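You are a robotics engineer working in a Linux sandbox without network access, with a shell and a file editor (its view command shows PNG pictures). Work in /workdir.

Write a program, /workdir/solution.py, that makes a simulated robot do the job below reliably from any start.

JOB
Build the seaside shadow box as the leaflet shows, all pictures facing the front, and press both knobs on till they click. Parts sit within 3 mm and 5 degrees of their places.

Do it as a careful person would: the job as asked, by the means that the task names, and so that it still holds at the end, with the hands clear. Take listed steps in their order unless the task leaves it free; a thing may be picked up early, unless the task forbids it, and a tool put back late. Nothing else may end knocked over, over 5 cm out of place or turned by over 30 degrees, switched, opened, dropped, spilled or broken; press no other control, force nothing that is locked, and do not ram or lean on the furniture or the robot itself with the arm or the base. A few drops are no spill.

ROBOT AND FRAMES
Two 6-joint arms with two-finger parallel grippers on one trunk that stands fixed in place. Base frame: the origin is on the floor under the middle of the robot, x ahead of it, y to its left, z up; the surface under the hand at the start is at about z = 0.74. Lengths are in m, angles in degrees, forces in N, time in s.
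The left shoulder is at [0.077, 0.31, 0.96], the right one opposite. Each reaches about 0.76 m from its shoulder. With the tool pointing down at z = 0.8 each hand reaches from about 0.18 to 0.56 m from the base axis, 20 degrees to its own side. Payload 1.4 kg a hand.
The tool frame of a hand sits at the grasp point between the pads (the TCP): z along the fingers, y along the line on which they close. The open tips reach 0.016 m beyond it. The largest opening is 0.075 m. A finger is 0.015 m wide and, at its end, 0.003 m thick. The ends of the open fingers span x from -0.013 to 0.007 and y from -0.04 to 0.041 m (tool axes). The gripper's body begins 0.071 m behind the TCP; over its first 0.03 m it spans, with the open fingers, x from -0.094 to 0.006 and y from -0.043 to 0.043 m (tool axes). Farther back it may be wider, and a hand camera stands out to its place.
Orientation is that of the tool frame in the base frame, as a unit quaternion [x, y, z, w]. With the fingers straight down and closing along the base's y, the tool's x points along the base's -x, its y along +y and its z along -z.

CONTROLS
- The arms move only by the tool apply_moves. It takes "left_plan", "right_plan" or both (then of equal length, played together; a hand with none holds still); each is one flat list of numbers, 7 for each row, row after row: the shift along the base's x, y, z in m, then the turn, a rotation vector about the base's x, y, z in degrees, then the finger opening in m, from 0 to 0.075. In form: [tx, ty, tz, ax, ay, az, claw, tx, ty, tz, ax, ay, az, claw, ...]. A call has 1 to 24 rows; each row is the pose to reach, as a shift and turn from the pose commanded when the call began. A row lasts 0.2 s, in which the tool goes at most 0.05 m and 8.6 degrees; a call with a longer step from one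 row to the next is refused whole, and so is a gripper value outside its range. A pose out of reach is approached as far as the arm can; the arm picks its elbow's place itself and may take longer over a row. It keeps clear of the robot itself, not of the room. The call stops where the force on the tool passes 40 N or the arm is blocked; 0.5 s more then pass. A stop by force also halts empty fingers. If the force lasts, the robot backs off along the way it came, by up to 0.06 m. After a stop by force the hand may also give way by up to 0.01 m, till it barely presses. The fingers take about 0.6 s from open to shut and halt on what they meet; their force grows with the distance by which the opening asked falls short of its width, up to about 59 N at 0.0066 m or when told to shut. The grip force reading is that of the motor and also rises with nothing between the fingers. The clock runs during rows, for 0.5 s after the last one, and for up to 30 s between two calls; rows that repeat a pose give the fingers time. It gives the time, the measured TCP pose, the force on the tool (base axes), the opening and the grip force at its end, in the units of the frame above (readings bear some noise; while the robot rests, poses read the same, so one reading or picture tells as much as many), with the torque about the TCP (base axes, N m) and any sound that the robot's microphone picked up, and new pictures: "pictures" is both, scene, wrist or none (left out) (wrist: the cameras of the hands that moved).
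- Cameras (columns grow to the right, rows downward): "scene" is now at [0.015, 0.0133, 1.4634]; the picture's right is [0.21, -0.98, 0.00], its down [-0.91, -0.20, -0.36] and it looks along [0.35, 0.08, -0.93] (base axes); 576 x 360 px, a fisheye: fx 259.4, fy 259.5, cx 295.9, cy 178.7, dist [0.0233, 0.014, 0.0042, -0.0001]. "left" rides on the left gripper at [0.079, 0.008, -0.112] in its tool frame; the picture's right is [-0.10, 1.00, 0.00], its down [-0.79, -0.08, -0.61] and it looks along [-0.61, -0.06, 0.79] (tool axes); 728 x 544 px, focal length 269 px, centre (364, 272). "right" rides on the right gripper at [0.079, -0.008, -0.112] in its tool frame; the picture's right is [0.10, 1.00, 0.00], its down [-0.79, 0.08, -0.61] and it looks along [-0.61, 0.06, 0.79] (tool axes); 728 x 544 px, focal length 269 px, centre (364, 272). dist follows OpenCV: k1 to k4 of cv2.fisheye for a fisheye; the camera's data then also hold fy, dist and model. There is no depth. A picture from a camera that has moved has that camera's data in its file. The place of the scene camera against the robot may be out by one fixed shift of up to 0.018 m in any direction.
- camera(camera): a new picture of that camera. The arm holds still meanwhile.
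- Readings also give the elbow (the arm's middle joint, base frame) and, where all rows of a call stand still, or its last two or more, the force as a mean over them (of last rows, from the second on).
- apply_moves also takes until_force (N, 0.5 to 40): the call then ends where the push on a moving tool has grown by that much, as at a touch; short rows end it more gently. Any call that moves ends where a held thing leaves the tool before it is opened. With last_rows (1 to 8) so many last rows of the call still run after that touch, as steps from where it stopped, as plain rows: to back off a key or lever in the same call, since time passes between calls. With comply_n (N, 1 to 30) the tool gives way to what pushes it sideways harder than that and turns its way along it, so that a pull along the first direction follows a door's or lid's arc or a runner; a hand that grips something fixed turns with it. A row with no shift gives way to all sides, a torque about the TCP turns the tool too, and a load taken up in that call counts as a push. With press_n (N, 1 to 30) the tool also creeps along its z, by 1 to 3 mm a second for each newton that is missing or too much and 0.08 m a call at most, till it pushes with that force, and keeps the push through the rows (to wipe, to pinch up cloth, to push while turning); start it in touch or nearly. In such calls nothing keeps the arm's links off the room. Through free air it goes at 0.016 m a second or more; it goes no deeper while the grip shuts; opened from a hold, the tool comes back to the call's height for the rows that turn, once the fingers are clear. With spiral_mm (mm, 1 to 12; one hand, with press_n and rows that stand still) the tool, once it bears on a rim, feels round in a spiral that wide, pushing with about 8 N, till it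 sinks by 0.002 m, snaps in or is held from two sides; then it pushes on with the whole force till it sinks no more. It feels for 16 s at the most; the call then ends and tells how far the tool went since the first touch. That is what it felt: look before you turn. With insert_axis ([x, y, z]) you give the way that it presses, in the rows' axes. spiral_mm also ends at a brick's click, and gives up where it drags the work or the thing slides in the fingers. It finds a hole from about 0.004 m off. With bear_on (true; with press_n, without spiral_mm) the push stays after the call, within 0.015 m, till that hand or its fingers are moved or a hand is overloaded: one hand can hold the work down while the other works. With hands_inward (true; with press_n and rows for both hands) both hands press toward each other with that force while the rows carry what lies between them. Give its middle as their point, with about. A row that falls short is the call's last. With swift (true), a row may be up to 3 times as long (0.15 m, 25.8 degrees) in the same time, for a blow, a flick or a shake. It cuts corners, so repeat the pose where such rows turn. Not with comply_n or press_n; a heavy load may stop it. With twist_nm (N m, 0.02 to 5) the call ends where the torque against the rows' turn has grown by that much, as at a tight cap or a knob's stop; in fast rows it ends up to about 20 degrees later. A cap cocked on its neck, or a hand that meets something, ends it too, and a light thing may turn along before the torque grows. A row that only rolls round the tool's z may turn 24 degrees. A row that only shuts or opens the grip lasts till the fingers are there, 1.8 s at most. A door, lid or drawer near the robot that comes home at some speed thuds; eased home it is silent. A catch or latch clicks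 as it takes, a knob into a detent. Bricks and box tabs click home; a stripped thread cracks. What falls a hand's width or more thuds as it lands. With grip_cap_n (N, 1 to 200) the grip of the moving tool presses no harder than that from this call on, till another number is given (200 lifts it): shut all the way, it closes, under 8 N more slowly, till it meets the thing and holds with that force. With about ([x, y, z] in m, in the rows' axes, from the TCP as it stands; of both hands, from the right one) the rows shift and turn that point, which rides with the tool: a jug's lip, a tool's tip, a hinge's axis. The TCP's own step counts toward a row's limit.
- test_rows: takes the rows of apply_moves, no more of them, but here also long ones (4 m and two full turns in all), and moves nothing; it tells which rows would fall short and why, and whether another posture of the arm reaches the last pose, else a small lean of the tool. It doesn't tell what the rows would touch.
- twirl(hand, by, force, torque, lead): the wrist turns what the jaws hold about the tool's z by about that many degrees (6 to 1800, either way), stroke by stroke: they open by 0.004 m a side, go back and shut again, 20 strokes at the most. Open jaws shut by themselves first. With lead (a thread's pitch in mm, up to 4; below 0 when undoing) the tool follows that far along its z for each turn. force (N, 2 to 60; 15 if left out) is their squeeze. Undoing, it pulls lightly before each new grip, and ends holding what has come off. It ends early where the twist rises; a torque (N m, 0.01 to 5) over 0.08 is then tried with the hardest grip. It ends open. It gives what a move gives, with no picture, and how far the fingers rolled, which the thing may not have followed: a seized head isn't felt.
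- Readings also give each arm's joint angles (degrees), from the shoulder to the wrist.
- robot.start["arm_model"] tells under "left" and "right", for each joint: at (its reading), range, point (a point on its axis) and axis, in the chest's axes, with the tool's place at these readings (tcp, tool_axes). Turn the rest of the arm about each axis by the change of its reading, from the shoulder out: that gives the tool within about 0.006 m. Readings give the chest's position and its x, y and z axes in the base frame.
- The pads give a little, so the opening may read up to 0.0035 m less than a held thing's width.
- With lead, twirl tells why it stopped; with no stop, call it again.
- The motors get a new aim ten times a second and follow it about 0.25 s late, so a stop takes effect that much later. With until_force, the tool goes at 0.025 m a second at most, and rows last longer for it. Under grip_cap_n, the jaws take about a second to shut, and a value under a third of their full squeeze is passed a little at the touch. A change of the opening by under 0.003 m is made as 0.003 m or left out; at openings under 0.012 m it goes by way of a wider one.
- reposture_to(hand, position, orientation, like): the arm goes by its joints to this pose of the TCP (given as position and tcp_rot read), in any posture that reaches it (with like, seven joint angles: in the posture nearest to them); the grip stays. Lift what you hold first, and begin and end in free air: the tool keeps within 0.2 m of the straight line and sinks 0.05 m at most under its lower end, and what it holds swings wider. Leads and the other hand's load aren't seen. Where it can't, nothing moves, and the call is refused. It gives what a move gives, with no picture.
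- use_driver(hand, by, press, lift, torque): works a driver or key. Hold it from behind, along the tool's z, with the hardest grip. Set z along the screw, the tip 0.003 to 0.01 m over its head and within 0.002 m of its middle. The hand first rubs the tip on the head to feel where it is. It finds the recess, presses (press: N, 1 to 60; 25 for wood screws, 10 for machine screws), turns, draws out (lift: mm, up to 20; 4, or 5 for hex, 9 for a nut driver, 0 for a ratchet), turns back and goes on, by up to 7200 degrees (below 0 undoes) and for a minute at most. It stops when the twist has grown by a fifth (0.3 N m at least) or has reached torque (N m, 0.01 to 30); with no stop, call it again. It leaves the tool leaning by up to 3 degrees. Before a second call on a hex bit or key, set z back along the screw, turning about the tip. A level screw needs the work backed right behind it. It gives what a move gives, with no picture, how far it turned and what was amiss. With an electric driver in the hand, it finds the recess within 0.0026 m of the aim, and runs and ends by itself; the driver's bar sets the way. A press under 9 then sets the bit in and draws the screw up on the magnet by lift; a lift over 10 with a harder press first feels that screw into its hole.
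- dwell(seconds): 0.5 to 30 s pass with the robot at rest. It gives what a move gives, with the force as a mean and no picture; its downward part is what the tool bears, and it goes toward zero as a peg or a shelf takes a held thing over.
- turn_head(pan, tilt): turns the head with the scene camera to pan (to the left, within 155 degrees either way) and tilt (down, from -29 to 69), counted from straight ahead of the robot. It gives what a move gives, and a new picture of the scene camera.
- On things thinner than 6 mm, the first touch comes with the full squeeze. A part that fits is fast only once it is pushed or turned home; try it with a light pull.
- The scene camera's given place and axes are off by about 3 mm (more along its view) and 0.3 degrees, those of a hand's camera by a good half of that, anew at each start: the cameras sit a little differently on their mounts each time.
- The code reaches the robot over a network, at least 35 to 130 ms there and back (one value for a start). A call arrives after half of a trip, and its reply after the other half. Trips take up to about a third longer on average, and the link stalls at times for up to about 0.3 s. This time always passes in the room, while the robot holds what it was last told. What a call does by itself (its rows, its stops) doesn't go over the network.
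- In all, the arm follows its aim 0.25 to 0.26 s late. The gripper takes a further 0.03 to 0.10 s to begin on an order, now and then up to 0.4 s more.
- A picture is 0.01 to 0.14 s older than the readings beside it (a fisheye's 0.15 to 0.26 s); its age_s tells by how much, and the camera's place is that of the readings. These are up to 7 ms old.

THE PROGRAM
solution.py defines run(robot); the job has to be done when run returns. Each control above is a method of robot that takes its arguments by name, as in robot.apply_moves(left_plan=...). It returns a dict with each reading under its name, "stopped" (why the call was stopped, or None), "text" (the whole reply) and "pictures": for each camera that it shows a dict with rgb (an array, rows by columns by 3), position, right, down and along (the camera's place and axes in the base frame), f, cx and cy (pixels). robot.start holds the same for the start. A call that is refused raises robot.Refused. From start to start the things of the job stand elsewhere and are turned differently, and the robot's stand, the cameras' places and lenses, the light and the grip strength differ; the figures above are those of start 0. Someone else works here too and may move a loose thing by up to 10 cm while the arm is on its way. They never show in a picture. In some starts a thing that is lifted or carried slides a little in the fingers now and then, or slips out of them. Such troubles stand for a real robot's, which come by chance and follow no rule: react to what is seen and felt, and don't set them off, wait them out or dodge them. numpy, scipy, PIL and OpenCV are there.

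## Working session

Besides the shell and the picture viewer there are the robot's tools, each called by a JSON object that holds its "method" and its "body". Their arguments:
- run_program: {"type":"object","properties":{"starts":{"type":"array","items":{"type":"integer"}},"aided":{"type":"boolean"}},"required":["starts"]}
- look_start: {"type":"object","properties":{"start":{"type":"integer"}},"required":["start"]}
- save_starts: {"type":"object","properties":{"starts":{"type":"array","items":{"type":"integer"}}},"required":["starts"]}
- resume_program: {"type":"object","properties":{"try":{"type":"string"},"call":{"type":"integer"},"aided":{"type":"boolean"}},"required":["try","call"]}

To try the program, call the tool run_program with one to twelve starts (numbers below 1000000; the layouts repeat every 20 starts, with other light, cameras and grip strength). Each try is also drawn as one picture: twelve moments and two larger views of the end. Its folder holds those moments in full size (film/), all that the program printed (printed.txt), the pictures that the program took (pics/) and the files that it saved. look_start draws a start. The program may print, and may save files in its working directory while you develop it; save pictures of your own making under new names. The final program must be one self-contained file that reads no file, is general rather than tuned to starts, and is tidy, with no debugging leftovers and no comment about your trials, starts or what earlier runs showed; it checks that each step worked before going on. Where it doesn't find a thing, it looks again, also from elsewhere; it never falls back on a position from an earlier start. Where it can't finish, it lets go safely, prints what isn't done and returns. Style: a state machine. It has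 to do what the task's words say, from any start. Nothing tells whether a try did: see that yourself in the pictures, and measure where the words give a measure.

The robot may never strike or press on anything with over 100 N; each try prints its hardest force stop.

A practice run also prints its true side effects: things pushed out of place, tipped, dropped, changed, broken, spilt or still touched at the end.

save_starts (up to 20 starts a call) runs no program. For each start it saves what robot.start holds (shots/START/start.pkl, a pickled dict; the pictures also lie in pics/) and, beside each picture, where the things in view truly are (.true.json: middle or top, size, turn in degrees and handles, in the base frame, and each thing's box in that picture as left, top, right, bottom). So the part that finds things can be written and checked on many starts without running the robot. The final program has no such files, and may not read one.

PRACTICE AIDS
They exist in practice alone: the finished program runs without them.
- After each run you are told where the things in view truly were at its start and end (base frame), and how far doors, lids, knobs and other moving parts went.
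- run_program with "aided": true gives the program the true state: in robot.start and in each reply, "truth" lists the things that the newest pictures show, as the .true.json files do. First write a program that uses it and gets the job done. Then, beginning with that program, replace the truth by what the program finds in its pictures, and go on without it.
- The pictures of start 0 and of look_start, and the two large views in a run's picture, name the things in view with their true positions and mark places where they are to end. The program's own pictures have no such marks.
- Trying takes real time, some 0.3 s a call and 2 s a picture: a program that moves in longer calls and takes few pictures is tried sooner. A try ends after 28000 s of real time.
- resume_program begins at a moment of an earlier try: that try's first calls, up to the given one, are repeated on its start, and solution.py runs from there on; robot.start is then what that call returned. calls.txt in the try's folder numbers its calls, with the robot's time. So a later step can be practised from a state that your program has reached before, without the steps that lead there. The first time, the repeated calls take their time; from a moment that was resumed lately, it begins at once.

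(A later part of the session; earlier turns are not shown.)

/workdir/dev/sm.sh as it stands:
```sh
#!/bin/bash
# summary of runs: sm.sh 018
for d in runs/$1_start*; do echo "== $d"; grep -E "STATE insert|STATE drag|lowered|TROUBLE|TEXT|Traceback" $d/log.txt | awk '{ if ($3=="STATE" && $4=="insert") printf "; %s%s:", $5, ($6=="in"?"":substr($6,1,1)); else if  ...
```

```bash
cd /workdir; dev/sm.sh 035 | cut -c1-400; grep -E "FAIL|NOGOAL|NOHAUL" /tmp/pl_b.txt | cut -c1-300; cat dev/fin.py; python3 dev/fin.py 035_start51 035_start65
```

```text
== runs/035_start51
 [drag]; surf: 0.5; beachh: 0.6; boat: -0.2; wave: -0.2; pier: 0.4; pier: 2.3 -0.4; pier: 0.1; lighthouse: 1.0; bigw: 0.8; lefts: -0.2; rights: 1.0; sky: 0.6; pane: 0.6; topf: 2.7 1.5; frontk: 5.3 snap; backk: 0.8 snap
 585 1660 END todo []
== runs/035_start53
 [drag]; surf: 1.4; beachh: 0.7; boat: 0.6; wave: 2.6; pier: 0.1; lighthouse: 0.7; lighthouse: 0.3; lighthouse: 0.3; bigw: -0.2; lefts: -0.3; rights: 0.0; sky: -0.0; pane: 0.6; topf: -0.1; frontk: 4.1 snap; backk: -0.1 snap
 542 1633 END todo []
== runs/035_start57
 [drag]; surf: 0.6; beachh: 0.5; boat: 8.5 -0.7; wave: 0.2; pier: 0.7; lighthouse: 0.5; bigw: 0.8; lefts: -0.2; rights: 0.5; sky: -0.1; pane: 0.2; topf: 0.6; frontk: -0.4 snap; backk: 2.0 snap
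 533 1600 END todo []
== runs/035_start60
 [drag]; surf: 0.1; beachh: 0.3; boat: 0.7; wave: 0.6; pier: 0.1; lighthouse: 1.1; bigw: -0.0; bigw: 0.3; lefts: 0.3; rights: 0.2; sky: 0.3; pane: -0.4; topf: -0.6; frontk: 2.4 snap; backk: 2.9 snap
 545 1659 END todo []
== runs/035_start62
 [drag]; surf: 0.3; beachh: 0.9; boat: 0.7; wave: 0.1; pier: -0.2; lighthouse: 0.9; lighthouse: -0.5; bigw: 0.5; bigw: 0.3; lefts: -0.1; rights: -0.2; sky: 0.8; pane: 0.9; topf: -0.1; frontk: 1.1 snap; backk: 0.3 snap
 552 1581 END todo []
== runs/035_start65
 [drag]; surf: 0.8; beachh: 0.5; boat: -1.3; wave: 0.4; pier: -0.0; lighthouse: 0.6; bigw: 0.2; bigw: 0.0; bigw: 0.5; bigw: 0.6; bigw: 0.6; lefts: 0.3; rights: 0.9; sky: -0.3; pane: 0.9; topf: 0.3; frontk: 1.2 snap; backk: -0.0 snap
 584 1707 END todo []
== runs/035_start66
 [drag]; surf: 1.1; beachh: 0.8; boat: -0.3; wave: 0.6; pier: 0.5; lighthouse: 2.0; lighthouse: 3.1 -0.2; bigw: 0.2; bigw: 2.2 -0.5; bigw: -0.0 [drag]; lefts: 0.4; rights: 2.7; sky: 0.6; pane: 0.8; topf: -0.0; frontk: 1.2 snap; backk: 0.4 snap
 615 1785 END todo []
== runs/035_start70
 [drag]; surf: 0.2; beachh: 0.6; boat: 0.7; wave: 0.9; pier: 0.4; lighthouse: 0.1; bigw: 0.1 [drag]; lefts: 0.5; rights: -0.0 [drag]; sky: 0.8; pane: 0.3; topf: 0.1; frontk: -0.7 snap; backk: 2.6 snap
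 571 1681 END todo []
== runs/035_start74
 [drag] [drag]; surf: 0.4; beachh: 1.0; boat: 0.9; wave: 0.4; pier: 0.5; lighthouse: 1.1; bigw: 0.2; bigw: 0.3; lefts: 0.2; rights: 0.9; sky: 0.4; pane: 0.4; topf: 0.0; frontk: -0.5 snap txt@523 !T@524; backk: 0.5 snap
 565 1692 END todo []
== runs/035_start75
 [drag]; surf: 0.5; beachh: 0.6; boat: 1.1; wave: 2.2; pier: 1.1; lighthouse: 0.2; bigw: 0.3; bigw: 0.4; lefts: 0.9; rights: 1.0 [drag]; sky: 0.4; pane: 0.3; topf: 0.3; frontk: -0.3 snap txt@535 !T@536; backk: 1.1 snap [drag]
 596 1769 END todo []
== runs/035_start78
; surf: 1.6; beachh: 1.0; boat: 1.3; boat: 0.3; wave: 0.4; pier: 0.8; lighthouse: 0.6; lighthouse: 0.3; bigw: 0.0; bigw: 0.4; bigw: 0.9; lefts: 4.5; rights: 1.6; sky: 90.3 0.4; pane: -0.1; topf: 0.2; frontk: -0.1 snap; backk: 1.1 snap
 609 1723 END todo []
== runs/035_start79
 [drag]; surf: 0.6; beachh: 1.2; boat: 1.0; wave: 0.7; pier: 0.8; lighthouse: 0.7; bigw: 0.1 [drag]; lefts: 0.3; rights: 1.0 [drag]; sky: 0.2; pane: 0.9; topf: -0.4; frontk: 2.7 snap; backk: 2.6 snap [drag]
 607 1715 END todo []
"""final truth of each part against its seat (aided runs)"""
import sys
src=open('/workdir/dev/lk.py').read().split("if __name__")[0]
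exec(src);exec(_d[_d.index('TNAME ='):_d.index('def vs_truth')])
for run in sys.argv[1:]:
    job,S=open_run(run);print('==',run)
    last={}
    for s in S['looks']:
        T={}
        for t in s['truth'] or []: T.setdefault(t['name'],[]).append(t)
        if 'shadow box frame' not in T: continue
        unsnap(job,s);b=T['shadow box frame'][0];B=job.kit.box.pose()
        yaw=heading(B)+wrap(b['yaw']-heading(B),180);Bt=shift(*b['centre'][:2],TABLE_Z)@turn('z',yaw)
        for p in job.kit.parts:
            if p not in job.todo and TNAME.get(p.name,p.name) in T:
                k=p.mesh.packed().corners;c=apply(p.seat,(k.min(0)+k.max(0))/2)
                e=min(((apply(inverse(Bt),t['centre'])-c)*1000 for t in T[TNAME.get(p.name,p.name)]),key=np.linalg.norm)
                t=min(T[TNAME.get(p.name,p.name)],key=lambda t:np.linalg.norm(apply(inverse(Bt),t['centre'])-c))
                if np.linalg.norm(e)<30: last.setdefault(p.name,[]).append(np.r_[e,t['tilt']])
    for n,v in last.items(): v=np.array(v);print('%-17s'%n,v[-1].round(1),'mean',v.mean(0).round(1),'max tilt',v[:,3].max())
print(t)
== 035_start51
surf              [ 0.1 -0.4  1.5  0. ] mean [-0.2  0.   1.5  0. ] max tilt 0.0
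beach huts        [ 0.6 -0.1  1.5  0. ] mean [0.5 0.2 1.5 0. ] max tilt 0.0
boat              [0.8 0.3 1.  0. ] mean [-0.1  0.3  1.   0. ] max tilt 0.0
wave              [ 0.6 -0.2  1.   0. ] mean [-0.   0.3  1.   0. ] max tilt 0.0
pier              [ 0.8 -0.5  1.5  0. ] mean [ 0.9 -0.1  1.5  0.2] max tilt 4.0
lighthouse        [0.4 0.1 1.5 0. ] mean [ 0.5 -0.3  1.5  0. ] max tilt 0.0
big wheel         [-0.1 -3.6  1.5  5. ] mean [ 0.1 -0.9  1.5  5. ] max tilt 5.0
left side panel   [ 0.4 -0.8  1.   0. ] mean [ 0.6 -0.1  1.   0. ] max tilt 0.0
right side panel  [-0.4  0.8  1.   0. ] mean [-0.4  0.5  1.   0. ] max tilt 0.0
sky               [-0.1  0.   1.   0. ] mean [0.1 0.  1.  0. ] max tilt 0.0
pane              [1.5 0.2 1.  0. ] mean [1.5 0.2 1.  0. ] max tilt 0.0
top frame         [-0.   0.   1.3  0. ] mean [-0.   0.   1.3  0. ] max tilt 0.0
front knob        [ 1.2 -0.9  1.7  0. ] mean [ 1.2 -0.9  1.7  0. ] max tilt 0.0
== 035_start65
surf              [ 0.9 -0.2  1.5  0. ] mean [ 0.  -0.2  1.5  0. ] max tilt 0.0
beach huts        [ 1.1 -0.1  1.5  0. ] mean [ 0.1 -0.2  1.5  0. ] max tilt 0.0
boat              [0.3 1.1 1.  0. ] mean [-0.1  0.6  1.   0. ] max tilt 0.0
wave              [-0.2  0.4  1.   0. ] mean [-0.4  0.1  1.   0. ] max tilt 0.0
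pier              [-0.2 -0.1  1.5  0. ] mean [-0.5 -0.4  1.5  0. ] max tilt 0.0
lighthouse        [ 0.  -0.1  1.5  0. ] mean [-0.1 -0.3  1.5  0. ] max tilt 0.0
big wheel         [ 0.5 -3.7  1.5  5. ] mean [ 0.1 -0.5  1.5  4.6] max tilt 5.0
left side panel   [ 0.6 -0.8  1.   0. ] mean [ 0.6 -0.8  1.   0. ] max tilt 0.0
right side panel  [0.8 1.  1.  0. ] mean [0.7 1.1 1.  0. ] max tilt 0.0
sky               [0.9 0.  1.  0. ] mean [0.9 0.  1.  0. ] max tilt 0.0
pane              [0.5 0.2 1.  0. ] mean [0.5 0.2 1.  0. ] max tilt 0.0
top frame         [0.  0.  1.3 0. ] mean [0.  0.  1.3 0. ] max tilt 0.0
front knob        [ 1.  -0.1  1.7  0. ] mean [ 1.  -0.1  1.7  0. ] max tilt 0.0
{'name': 'corner knob', 'centre': [0.368, 0.062, 0.859], 'size': [0.018, 0.018, 0.017], 'yaw': 125.0, 'tilt': 0, 'foot_top_z': [0.851, 0.868]}
```

```bash
cd /workdir && awk '/STATE pick big wheel/{f=1} /STATE pick left side/{f=0} f' runs/035_start51/log.txt | cut -c1-190
```

```text
 285  847 STATE pick big wheel x0 lean0 yaw-0
 289  861   reach left (0.454 0.231 0.866) (-1.8 1.0 -0.5)(-0.1 0.0 -0.2) q (1 26 98 52 87 100) off (0.8 -0.0 0.1 4.4 2.5 -3.6) w28.2
 290  863   look#88L cutout board  500:0.99:0.96 d3.3 (0.1 -0.7 -1.4)(-0.3 -0.1 0.2) err(2 -4 -1) y0.4 t0/0 
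 290  863   settle 0 (-1.8 1.0 -2.0)(0.3 0.1 0.0) -> (-1.8 1.0 -2.0)(0.3 0.1 0.0)
 291  865   glide (0.9 -0.2 -0.6)(-0.1 -0.1 0.3) w28.2 F(0.3 -0.1 0.7) T(0.05 0.05 0.02)
 292  867   look#89L cutout board  500:0.94:0.93 d1.4 (1.8 -0.9 -0.8)(-0.1 -0.1 -0.2) err(2 -4 -1) y0.4 t0/0 
 293  868   settle 1 (-0.8 0.5 -3.4)(0.1 0.0 0.0) -> (-0.5 -0.1 0.7)(-0.4 -0.3 -0.1)
 294  870   jaws 3.1 (-0.2 -1.0 -0.0)(0.2 0.1 -0.0) F(-0.2 -0.1 0.5) T(0.05 0.01 0.02)
 295  873   glide (-0.3 0.2 0.0)(-0.2 -0.0 0.0) w3.1 F(-0.2 -0.6 0.1) T(0.02 -0.02 -0.02)
 295  873 STATE carry big wheel 
 297  885   reach left (0.401 -0.065 0.898) (-0.0 0.1 2.6)(-0.2 -0.2 0.2) q (42 55 43 78 87 84) off (0.7 -0.0 0.1 4.3 2.5 -3.6) w3.1
 298  887   look#90L box  500:0.86:0.91 d3.0 (1.4 3.2 1.3)(0.3 -0.6 -0.0) err(3 -5 0) y-0.2 t0/0 
 299  893   reach right (0.452 -0.212 0.881) (1.6 -0.3 0.3)(-0.2 0.0 0.1) q (7 43 70 70 69 -16) off (-0.2 -0.3 0.6 3.0 -0.4 -1.1) w33.8
 300  895   look#91R box  500:0.94:0.88 d1.8 (0.3 -0.6 -0.1)(-0.1 -0.1 0.2) err(3 -5 0) y-0.2 t0/0 BAD:wave 78:0.30
 300  895     spot big wheel 331:0.86 d5.3 (-0.9 -0.0 -0.0)(-0.0 0.0 -0.0) err(4 -5 -0) y0.6 t1/1 => (-1.3 -3.4 65.3)(-0.6 0.5 -0.2)
 300  895 STATE insert big wheel in hand (-0.1 -0.0 -0.8)(0.0 -0.4 0.0) eyes 2
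 301  897   settle 1 (-1.3 -3.4 0.3)(-0.6 0.5 0.2) -> (1.4 1.2 -3.3)(0.2 0.0 0.3)
 302  901   glide (0.5 0.2 1.5)(0.0 -0.1 -0.1) w3.1 F(1.1 -1.2 0.8) T(0.01 0.04 0.01)
 302  901   settle 0 (0.7 0.3 0.5)(0.0 -0.1 -0.1) -> (0.7 0.3 0.5)(0.0 -0.1 -0.1)
 303  903   look#92R box  500:0.92:0.91 d0.3 (-0.0 -0.0 -0.0)(-0.0 0.0 -0.0) err(3 -6 0) y-0.2 t0/0 BAD:wave 30:0.25
 303  903     spot big wheel 222:0.80 d1.1 (0.1 0.7 -0.0)(0.3 -0.2 -0.0) err(3 -5 -1) y-0.1 t0/0 => (0.8 0.8 13.0)(0.2 -0.2 0.0)
 304  906   look#93L box  500:0.83:0.84 d1.6 (0.2 -0.2 -0.1)(-0.1 -0.2 0.1) err(3 -6 0) y-0.2 t0/0 
 304  906     spot big wheel 148:0.98 d0.6 (-0.2 -0.2 -0.0)(-0.2 0.2 0.0) err(4 -5 -1) y-0.2 t0/0 => (0.4 0.6 12.9)(0.0 0.0 -0.0)
 310  914   settle 6 (0.4 0.6 -0.3)(0.0 0.0 0.0) -> (1.4 -0.4 -1.3)(0.1 0.5 -0.6)
 311  916    down (0.4 1.4 7.5)(0.2 0.1 -0.1) F(-0.1 0.1 1.0) T(0.01 0.00 0.04)
 312  923    push (2, 0.6) (0.3 -0.6 -0.2)(-0.5 0.2 -0.2) F(3.3 -3.1 2.3) T(0.01 0.00 0.01)
 313  924    relax (0.5 -0.7 0.8)(-0.4 0.1 -0.3) F(-3.5 2.3 -0.8) T(-0.01 -0.04 0.02)
 313  924   lowered (0, 0) h0.8
 314  926   look#94R box  500:0.92:0.89 d1.3 (-0.1 0.0 0.0)(-0.0 0.0 -0.0) err(3 -5 0) y-0.2 t0/0 BAD:wave 38:0.23
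 314  926     spot big wheel 189:0.76 d1.2 (-1.0 0.1 -0.4)(-0.2 0.6 0.0) err(3 -5 -1) y-0.4 t1/0 => (-0.4 -0.2 0.5)(-0.5 0.7 -0.2)
 315  930   look#95L box  500:0.76:0.82 d1.8 (0.4 0.1 0.3)(0.1 0.0 -0.2) err(3 -5 0) y-0.2 t0/0 
 315  930     spot big wheel 153:0.97 d0.8 (0.2 0.3 0.0)(0.3 -0.3 0.0) err(3 -5 -1) y-0.2 t1/0 => (-0.4 0.0 0.3)(-0.2 0.5 -0.0)
 315  930 STATE release big wheel 
 315  930   settle 0 (0.0 0.0 0.0)(-0.2 0.5 0.0) -> (0.0 0.0 0.0)(-0.2 0.5 0.0)
 316  932    relax (-0.1 -0.4 0.7)(-0.4 0.4 -0.0) F(-1.9 1.3 -0.9) T(0.00 -0.02 0.04)
 317  934   look#96L box  500:0.76:0.83 d0.6 (0.2 -0.1 0.2)(-0.1 -0.0 0.0) err(3 -5 0) y-0.2 t0/0 
 317  934     spot big wheel 160:0.98 d0.5 (0.1 0.0 0.0)(0.0 -0.1 0.0) err(3 -5 -1) y-0.2 t0/0 => (-0.1 -0.1 0.6)(-0.3 0.3 -0.0)
 317  934   settle 0 (0.0 0.0 0.0)(-0.3 0.3 0.0) -> (0.0 0.0 0.0)(-0.3 0.3 0.0)
 318  935   jaws 28.2 (-0.0 -0.3 -0.1)(0.0 -0.1 0.0) F(1.4 -1.2 -0.3) T(0.00 -0.02 0.00)
 319  938   glide (0.2 -0.7 -2.7)(0.1 -0.0 0.1) w28.2 F(-4.3 4.2 -0.8) T(0.00 -0.02 0.01)
 319  938 STATE inspect big wheel 
 320  940   look#97R box  500:0.95:0.90 d1.4 (-0.1 0.2 0.0)(-0.0 0.0 -0.0) err(3 -5 0) y-0.2 t0/0 BAD:wave 41:0.20
 320  941     lean big wheel (0.0 -0.0 0.0)(-4.9 0.0 -0.0) err(4 -6 -1) y-0.2 t5/5
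 320  941     spot big wheel 270:0.59 d2.0 (0.1 -0.0 -0.2)(-4.9 0.0 -0.0) err(4 -6 -1) y-0.2 t5/5 => (0.0 -0.0 0.0)(-4.9 0.0 -0.0)
 321  943   look#98L box  500:0.83:0.89 d1.6 (0.1 0.7 0.1)(-0.1 -0.0 -0.1) err(3 -5 0) y-0.2 t0/0 
 321  943     spot big wheel 382:0.94 d0.6 (-0.0 -0.1 -0.0)(-0.1 0.0 0.1) err(4 -6 -1) y-0.1 t5/5 => (0.0 -0.1 0.0)(-5.0 0.0 0.1)
 321  943 STATE straighten left side panel 
 321  943 STATE straighten left side panel 
 321  943 STATE straighten left side panel 
 321  943 STATE straighten left side panel 
 321  943 STATE straighten left side panel 
 321  943 STATE review left side panel 
 323  949   reach right (0.186 -0.480 0.990) (0.3 1.1 -1.4)(-0.1 0.0 0.1) q (-58 -5 106 76 90 -2) off (-0.2 -0.3 0.5 3.1 -0.3 -1.1) w33.8
 324  953   reach left (0.389 -0.016 0.868) (0.8 0.1 0.8)(0.1 -0.2 0.3) q (36 36 82 56 81 106) off (0.8 0.0 0.0 4.5 2.8 -3.6) w28.2
 325  954   look#99L box  500:0.85:0.90 d2.1 (-0.2 -1.2 -0.1)(-0.1 -0.1 0.2) err(3 -5 0) y-0.1 t0/0 
 325  955     lean surf (-0.1 0.1 -0.0)(0.4 0.0 0.2) err(3 -5 -1) y0.1 t0/0
 325  955     lean beach huts (0.1 0.0 -0.0)(0.3 0.0 0.0) err(3 -5 -1) y-0.1 t0/0
 325  955     lean boat (-0.0 -0.0 -0.0)(0.0 -0.0 -0.1) err(3 -5 -0) y-0.2 t0/0
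 325  956     lean wave (-0.0 0.0 -0.0)(0.4 -0.0 0.0) err(3 -5 -0) y-0.1 t0/0
 325  956     lean pier (0.0 -0.0 0.0)(0.1 0.0 0.0) err(4 -5 -1) y0.9 t0/0
 325  957     lean lighthouse (0.0 0.0 -0.0)(0.2 0.0 -0.0) err(4 -5 -1) y-0.2 t0/0
 325  957     lean big wheel (-0.1 -0.1 0.0)(-4.8 -0.0 -0.0) err(4 -6 -1) y-0.1 t5/5
 325  957 STATE arrange left side panel 
```

```bash
cd /workdir && awk '/STATE insert big wheel/{f=1} /STATE pick left side/{f=0} f' runs/035_start65/log.txt | grep -v "look#\|lean [a-z]* [^w]\|lean [a-z]* (" | cut -c1-170
```

```text
 250  808 STATE insert big wheel in hand (0.7 0.0 0.4)(0.3 0.4 -0.0) eyes 2
 250  808   settle 0 (-0.6 -0.3 -2.9)(-0.1 0.8 -0.2) -> (-0.6 -0.3 -2.9)(-0.1 0.8 -0.2)
 251  813   glide (0.2 -0.1 -0.7)(0.0 0.3 0.0) w3.0 F(-0.2 -0.8 1.5) T(0.01 0.00 -0.01)
 251  813   settle 0 (-0.2 0.0 -1.7)(0.0 0.3 0.0) -> (-0.2 0.0 -1.7)(0.0 0.3 0.0)
 252  815     spot big wheel 219:0.76 d1.1 (0.9 -0.2 -0.3)(-0.0 -0.0 -0.1) err(-3 1 -0) y-0.1 t0/1 => (0.9 -0.2 15.1)(0.1 0.2 -0.2)
 253  818     spot big wheel 179:0.98 d0.7 (-0.1 -0.3 0.0)(-0.3 0.2 0.0) err(-3 1 -1) y-0.2 t1/1 => (0.8 -0.6 14.8)(-0.3 0.6 -0.3)
 256  822   settle 3 (0.8 -0.6 -2.2)(-0.3 0.6 0.3) -> (0.4 -0.1 -1.9)(-0.5 0.3 -0.4)
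 257  823    down (0.6 -0.2 5.0)(-0.8 0.2 -0.3) F(-3.0 3.8 0.0) T(-0.01 -0.01 0.02)
 258  829    push (2, 0.6) (1.0 -0.7 -0.3)(-0.2 -0.1 0.2) F(-1.2 1.2 2.0) T(-0.03 -0.01 0.01)
 259  831    relax (1.3 -0.1 0.2)(-0.1 -0.2 0.2) F(0.1 0.1 1.1) T(0.03 0.02 0.04)
 259  831   lowered (0, 0) h0.2
 260  834     spot big wheel 190:0.72 d1.1 (-1.1 0.2 -0.3)(0.0 1.0 -0.0) err(-3 1 -1) y-0.8 t1/0 => (0.1 0.1 -0.0)(-0.1 0.8 0.2)
 261  837     spot big wheel 167:0.96 d0.8 (-0.0 -0.1 0.0)(-0.1 -0.1 -0.0) err(-3 1 -1) y-0.8 t1/0 => (-0.3 -0.0 -0.2)(-0.1 0.7 0.2)
 261  837 STATE release big wheel 
 261  837   settle 0 (0.0 0.0 0.0)(-0.1 0.7 -0.2) -> (0.0 0.0 0.0)(-0.1 0.7 -0.2)
 262  839    relax (-0.4 -0.5 0.1)(-0.3 0.6 0.2) F(-1.9 1.6 -0.8) T(-0.02 0.00 0.04)
 263  841     spot big wheel 172:0.98 d0.6 (0.1 -0.0 -0.0)(-0.0 -0.1 -0.0) err(-3 2 -1) y-0.8 t1/0 => (-0.3 -0.3 -0.1)(-0.2 0.5 0.2)
 263  841   settle 0 (0.0 0.0 0.0)(-0.2 0.5 -0.2) -> (0.0 0.0 0.0)(-0.2 0.5 -0.2)
 264  842   jaws 28.0 (-0.0 -1.4 0.5)(0.5 0.1 0.1) F(1.6 -1.9 -0.3) T(0.06 0.00 0.00)
 265  846   glide (0.1 -0.4 2.1)(-0.2 -0.3 -0.0) w28.0 F(-2.4 3.0 -0.9) T(0.01 -0.02 -0.03)
 265  846 STATE inspect big wheel 
 266  847     spot big wheel 258:0.59 d1.8 (-0.0 0.1 -0.5)(-2.1 0.4 0.1) err(-3 2 -1) y0.2 t2/3 => (-0.0 0.1 -0.5)(-2.0 0.4 0.1)
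 267  849     spot big wheel 271:0.96 d1.0 (0.0 -0.1 0.7)(-0.8 0.2 -0.1) err(-3 1 -1) y0.0 t3/3 => (-0.0 0.1 0.0)(-2.8 0.6 -0.0)
 267  849 STATE straighten left side panel 
 267  850 STATE pick big wheel x0 lean0 yaw-0
 268  852   reach left (0.360 -0.063 0.872) (-0.6 2.8 -1.9)(0.8 -0.1 -0.2) q (46 55 47 79 91 83) off (0.1 0.3 -0.1 0.3 -1.1 0.9) w28.0
 270  854   settle 1 (-1.7 3.6 -1.8)(0.8 -0.0 -0.3) -> (-0.4 -1.7 0.8)(-0.6 -0.1 -0.0)
 271  856   glide (-0.4 -1.3 1.9)(-0.1 0.0 -0.1) w28.0 F(0.6 -0.5 0.9) T(-0.04 0.00 -0.02)
 273  859   settle 1 (-1.3 -1.5 0.1)(-0.0 -0.0 -0.1) -> (-0.7 0.4 -0.6)(0.5 -0.5 -0.1)
 274  861   jaws 2.9 (0.1 -0.1 -0.0)(-0.0 0.0 -0.1) F(0.1 -0.2 0.0) T(0.02 -0.06 -0.03)
 274  861 STATE insert big wheel in hand (0.6 0.0 0.7)(-0.1 -0.5 -0.0) eyes 1
 275  862    relax (-0.6 1.0 0.0)(-2.4 0.0 0.3) F(2.3 -2.4 1.0) T(-0.01 -0.03 0.00)
 275  862   lowered (0, 0) h0.0
 276  865     spot big wheel 179:0.98 d1.7 (0.4 -0.5 0.0)(-0.4 -0.3 0.1) err(-2 2 -0) y-0.7 t3/3 => (0.6 -0.2 0.1)(-3.0 -0.3 0.3)
 276  865 STATE release big wheel 
 277  867    down (0.8 0.2 0.2)(0.4 0.0 -0.1) F(2.8 -3.0 0.1) T(0.03 0.03 0.03)
 277  867   settle 1 (0.0 0.0 0.0)(-3.0 -0.3 -0.3) -> (0.2 0.4 -0.1)(0.4 0.0 0.1)
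 278  868    relax (0.8 -0.2 0.0)(0.3 -0.1 -0.2) F(-0.9 1.4 -0.8) T(-0.03 -0.03 0.05)
 279  871     spot big wheel 191:0.99 d0.6 (0.1 0.1 0.0)(0.1 -0.1 0.0) err(-2 1 -0) y-0.1 t0/1 => (0.9 -0.2 0.1)(0.3 -0.1 -0.2)
 279  871   settle 0 (0.0 0.0 0.0)(0.3 -0.1 0.2) -> (0.0 0.0 0.0)(0.3 -0.1 0.2)
 280  872   jaws 27.8 (-0.0 -0.1 -0.6)(0.0 0.0 0.0) F(-2.2 2.2 -0.9) T(-0.03 -0.02 -0.01)
 281  874   glide (-0.5 -0.0 2.0)(-0.1 0.0 -0.1) w27.8 F(1.7 0.6 -1.2) T(-0.01 -0.02 0.02)
 281  874 STATE inspect big wheel 
 282  876     spot big wheel 230:0.92 d2.5 (0.2 -0.0 -0.8)(1.2 -0.4 0.1) err(-2 2 -1) y0.1 t1/1 => (0.2 -0.0 -0.7)(1.2 -0.4 0.1)
 282  876 STATE straighten left side panel 
 282  876 STATE pick big wheel x0 lean0 yaw-0
 283  878   reach left (0.356 -0.058 0.872) (0.6 -0.5 2.1)(-0.6 -0.1 -0.0) q (45 48 60 70 91 83) off (0.1 0.3 -0.0 0.3 -1.1 0.9) w27.8
 284  880   settle 0 (0.6 -0.6 2.1)(-0.8 -0.1 0.1) -> (0.6 -0.6 2.1)(-0.8 -0.1 0.1)
 285  881   glide (0.7 0.5 -1.8)(0.3 -0.1 0.1) w27.8 F(0.3 -0.4 1.2) T(-0.02 -0.01 0.04)
 289  885   settle 3 (0.3 0.5 -4.1)(0.3 0.0 0.0) -> (0.1 0.6 -1.3)(0.3 0.0 0.0)
 290  887   jaws 2.9 (0.3 1.0 1.6)(-0.1 0.1 -0.0) F(-0.8 0.4 0.7) T(0.06 -0.02 0.04)
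 290  887 STATE insert big wheel in hand (-0.4 -0.0 -0.3)(-0.0 -0.1 -0.0) eyes 1
 291  888    relax (0.2 0.3 0.5)(1.5 0.0 0.1) F(-0.4 0.2 -0.1) T(0.02 0.01 0.04)
 291  888   lowered (0, 0) h0.5
 292  890     spot big wheel 171:0.98 d1.7 (0.8 -0.0 0.0)(-0.0 -0.6 0.1) err(-3 1 0) y0.1 t2/1 => (0.8 0.2 0.5)(1.6 -0.5 0.1)
 292  890 STATE release big wheel 
 293  892    down (1.5 -0.7 0.2)(0.2 -0.1 0.1) F(-1.5 2.8 -0.4) T(-0.07 -0.02 -0.01)
 293  892   settle 1 (0.0 0.0 0.0)(1.6 -0.5 -0.1) -> (0.6 -0.9 0.2)(0.2 -0.1 -0.1)
 294  893    relax (1.0 0.4 0.6)(0.4 -0.1 0.1) F(1.0 -1.2 1.2) T(0.00 -0.03 0.00)
 295  896     spot big wheel 164:0.95 d0.6 (0.0 -0.0 0.0)(-0.0 -0.0 0.1) err(-3 1 0) y-0.7 t0/0 => (0.4 0.3 0.5)(0.3 -0.2 0.3)
 295  896   settle 0 (0.0 0.0 0.0)(0.3 -0.2 -0.3) -> (0.0 0.0 0.0)(0.3 -0.2 -0.3)
 296  898   jaws 27.8 (0.3 -0.0 -0.0)(-0.0 0.0 0.0) F(1.5 -1.4 0.3) T(-0.04 -0.02 -0.01)
 297  899   glide (-0.3 -0.9 0.8)(-0.1 -0.1 -0.1) w27.8 F(0.1 0.2 -1.6) T(0.00 -0.02 -0.04)
 297  899 STATE inspect big wheel 
 298  901     spot big wheel 198:0.72 d2.5 (-0.0 -0.0 0.0)(2.1 0.0 0.8) err(-3 2 -0) y0.9 t2/2 => (0.0 -0.0 0.3)(2.1 0.0 0.8)
 298  901 STATE straighten left side panel 
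 298  901 STATE pick big wheel x0 lean0 yaw-0
 299  903   reach left (0.355 -0.057 0.872) (0.2 -1.0 1.8)(-0.8 0.0 0.1) q (46 47 63 68 91 83) off (0.1 0.3 -0.0 0.3 -1.1 0.9) w27.8
 300  905   settle 0 (1.6 -1.4 1.8)(-0.9 -0.0 0.4) -> (1.6 -1.4 1.8)(-0.9 -0.0 0.4)
 301  907   glide (0.7 -0.5 -0.4)(0.1 -0.1 0.3) w27.8 F(-0.3 -0.1 1.1) T(0.04 0.02 -0.04)
 303  910   settle 1 (0.7 -0.4 -2.8)(-0.0 0.1 0.3) -> (0.1 -0.3 0.5)(-0.2 0.1 0.2)
 304  912   jaws 2.9 (0.4 -0.8 -0.2)(0.1 -0.1 -0.3) F(-1.9 1.9 0.2) T(-0.05 0.03 0.02)
 304  912 STATE insert big wheel in hand (-0.5 0.0 -0.3)(0.0 0.2 0.0) eyes 1
 305  913    relax (0.0 0.5 0.6)(2.2 -0.0 0.2) F(-3.4 4.3 -0.8) T(0.00 -0.02 0.02)
 305  913   lowered (0, 0) h0.6
 306  916     spot big wheel 174:0.97 d1.7 (0.2 -0.1 0.0)(-0.1 -0.2 0.0) err(-3 2 -1) y-0.8 t2/2 => (0.1 0.4 0.8)(2.1 -0.2 0.2)
 306  916 STATE release big wheel 
 307  918    down (0.6 -0.2 1.2)(-0.1 -0.6 -0.2) F(-3.0 2.7 -0.4) T(0.02 -0.03 0.04)
 307  918   settle 1 (0.0 0.0 0.0)(2.1 -0.2 -0.2) -> (0.4 -0.5 -0.4)(-0.1 -0.6 0.2)
 308  919    relax (0.5 -0.4 2.0)(-0.2 -0.5 -0.1) F(-1.5 3.0 -1.9) T(0.00 0.01 -0.02)
 309  922     spot big wheel 178:0.96 d0.6 (-0.0 0.1 0.0)(0.1 0.0 -0.0) err(-3 2 -0) y-0.0 t0/0 => (0.1 -0.0 1.9)(-0.1 -0.5 -0.0)
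 309  922   settle 0 (0.0 0.0 0.0)(-0.1 -0.5 0.0) -> (0.0 0.0 0.0)(-0.1 -0.5 0.0)
 310  923   jaws 27.8 (-0.3 -1.0 -0.1)(0.3 0.1 -0.0) F(0.3 -0.6 0.1) T(-0.01 -0.01 -0.02)
 311  925   glide (-0.4 0.3 -0.8)(0.2 -0.1 -0.0) w27.8 F(-0.1 0.7 -2.0) T(-0.02 -0.02 0.01)
 311  925 STATE inspect big wheel 
 312  927     spot big wheel 188:0.98 d2.4 (0.0 0.0 -0.0)(2.0 -0.1 0.5) err(-3 2 -0) y0.6 t2/2 => (0.0 0.0 0.3)(2.0 -0.1 0.5)
 312  927 STATE straighten left side panel 
 312  927 STATE pick big wheel x0 lean0 yaw-0
 313  929   reach left (0.355 -0.057 0.872) (0.3 -0.9 -0.0)(-0.1 -0.2 0.1) q (45 46 64 68 90 83) off (0.1 0.3 0.0 0.3 -1.1 0.9) w27.8
 314  931   settle 0 (0.7 -1.3 0.1)(-0.2 -0.1 0.1) -> (0.7 -1.3 0.1)(-0.2 -0.1 0.1)
 315  932   glide (0.2 -0.2 0.8)(-0.1 0.1 -0.3) w27.8 F(-0.2 0.5 0.7) T(0.01 0.04 -0.02)
 316  934   settle 0 (0.3 -0.0 -1.4)(-0.0 -0.0 -0.2) -> (0.3 -0.0 -1.4)(-0.0 -0.0 -0.2)
 317  936   jaws 2.9 (-0.0 0.0 0.3)(0.1 0.1 -0.0) F(-1.6 1.0 1.0) T(0.02 0.03 0.01)
 317  936 STATE insert big wheel in hand (-0.3 0.0 1.1)(-0.0 -0.2 0.0) eyes 1
 318  938    relax (0.2 0.4 0.6)(2.1 -0.0 0.2) F(-1.3 1.1 -1.2) T(-0.02 0.00 0.02)
 318  938   lowered (0, 0) h0.6
 319  940     spot big wheel 173:0.97 d1.7 (0.4 -0.0 0.1)(-0.0 -0.4 0.0) err(-3 2 0) y-0.7 t2/2 => (0.2 0.3 0.7)(2.1 -0.4 0.2)
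 319  940 STATE release big wheel 
 320  942    down (0.8 -0.2 1.2)(0.2 -0.7 -0.3) F(-2.9 2.9 0.1) T(-0.03 -0.02 -0.02)
 320  942   settle 1 (0.0 0.0 0.0)(2.1 -0.4 -0.2) -> (0.6 -0.5 -0.5)(0.2 -0.7 0.3)
 321  943    relax (0.8 0.5 0.7)(0.3 -0.8 -0.3) F(2.4 -2.9 1.5) T(0.03 0.03 0.08)
 322  947     spot big wheel 170:0.96 d0.6 (0.0 -0.1 0.0)(-0.1 -0.1 0.0) err(-3 2 0) y-0.3 t1/0 => (0.7 0.2 0.4)(0.2 -0.8 -0.3)
 322  947   settle 0 (0.0 0.0 0.0)(0.2 -0.8 0.3) -> (0.0 0.0 0.0)(0.2 -0.8 0.3)
 323  949   jaws 27.8 (0.3 0.9 0.2)(-0.3 0.0 0.1) F(-0.7 0.5 -0.5) T(-0.01 -0.01 -0.01)
 324  950   glide (-0.4 0.8 -0.2)(0.1 -0.1 -0.1) w27.8 F(-1.1 0.1 -2.3) T(-0.01 -0.06 0.02)
 324  950 STATE inspect big wheel 
 325  954     lean big wheel (0.0 -0.1 0.0)(-4.9 0.0 0.1) err(-3 2 -0) y0.1 t5/5
 325  954     spot big wheel 456:0.99 d2.4 (0.0 -0.1 -0.3)(-4.9 0.0 0.1) err(-3 2 -0) y0.1 t5/5 => (0.0 -0.1 0.0)(-4.9 0.0 0.1)
 325  954 STATE straighten left side panel 
 325  954 STATE review left side panel 
 327  959   reach right (0.186 -0.480 0.990) (-0.5 -0.4 0.8)(0.1 -0.0 -0.0) q (-54 0 102 79 89 2) off (-0.2 -0.2 0.1 -1.0 1.2 -1.2) w33.8
 329  968   reach left (0.332 -0.030 0.917) (-0.7 -0.8 -1.8)(-0.3 0.3 -0.0) q (59 32 77 68 96 -101) off (0.2 0.3 0.0 0.3 -1.1 0.9) w27.8
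 330  972     lean big wheel (0.0 -0.0 0.0)(-4.7 0.0 0.0) err(-3 2 -0) y0.1 t5/5
 330  972 STATE arrange left side panel 
```

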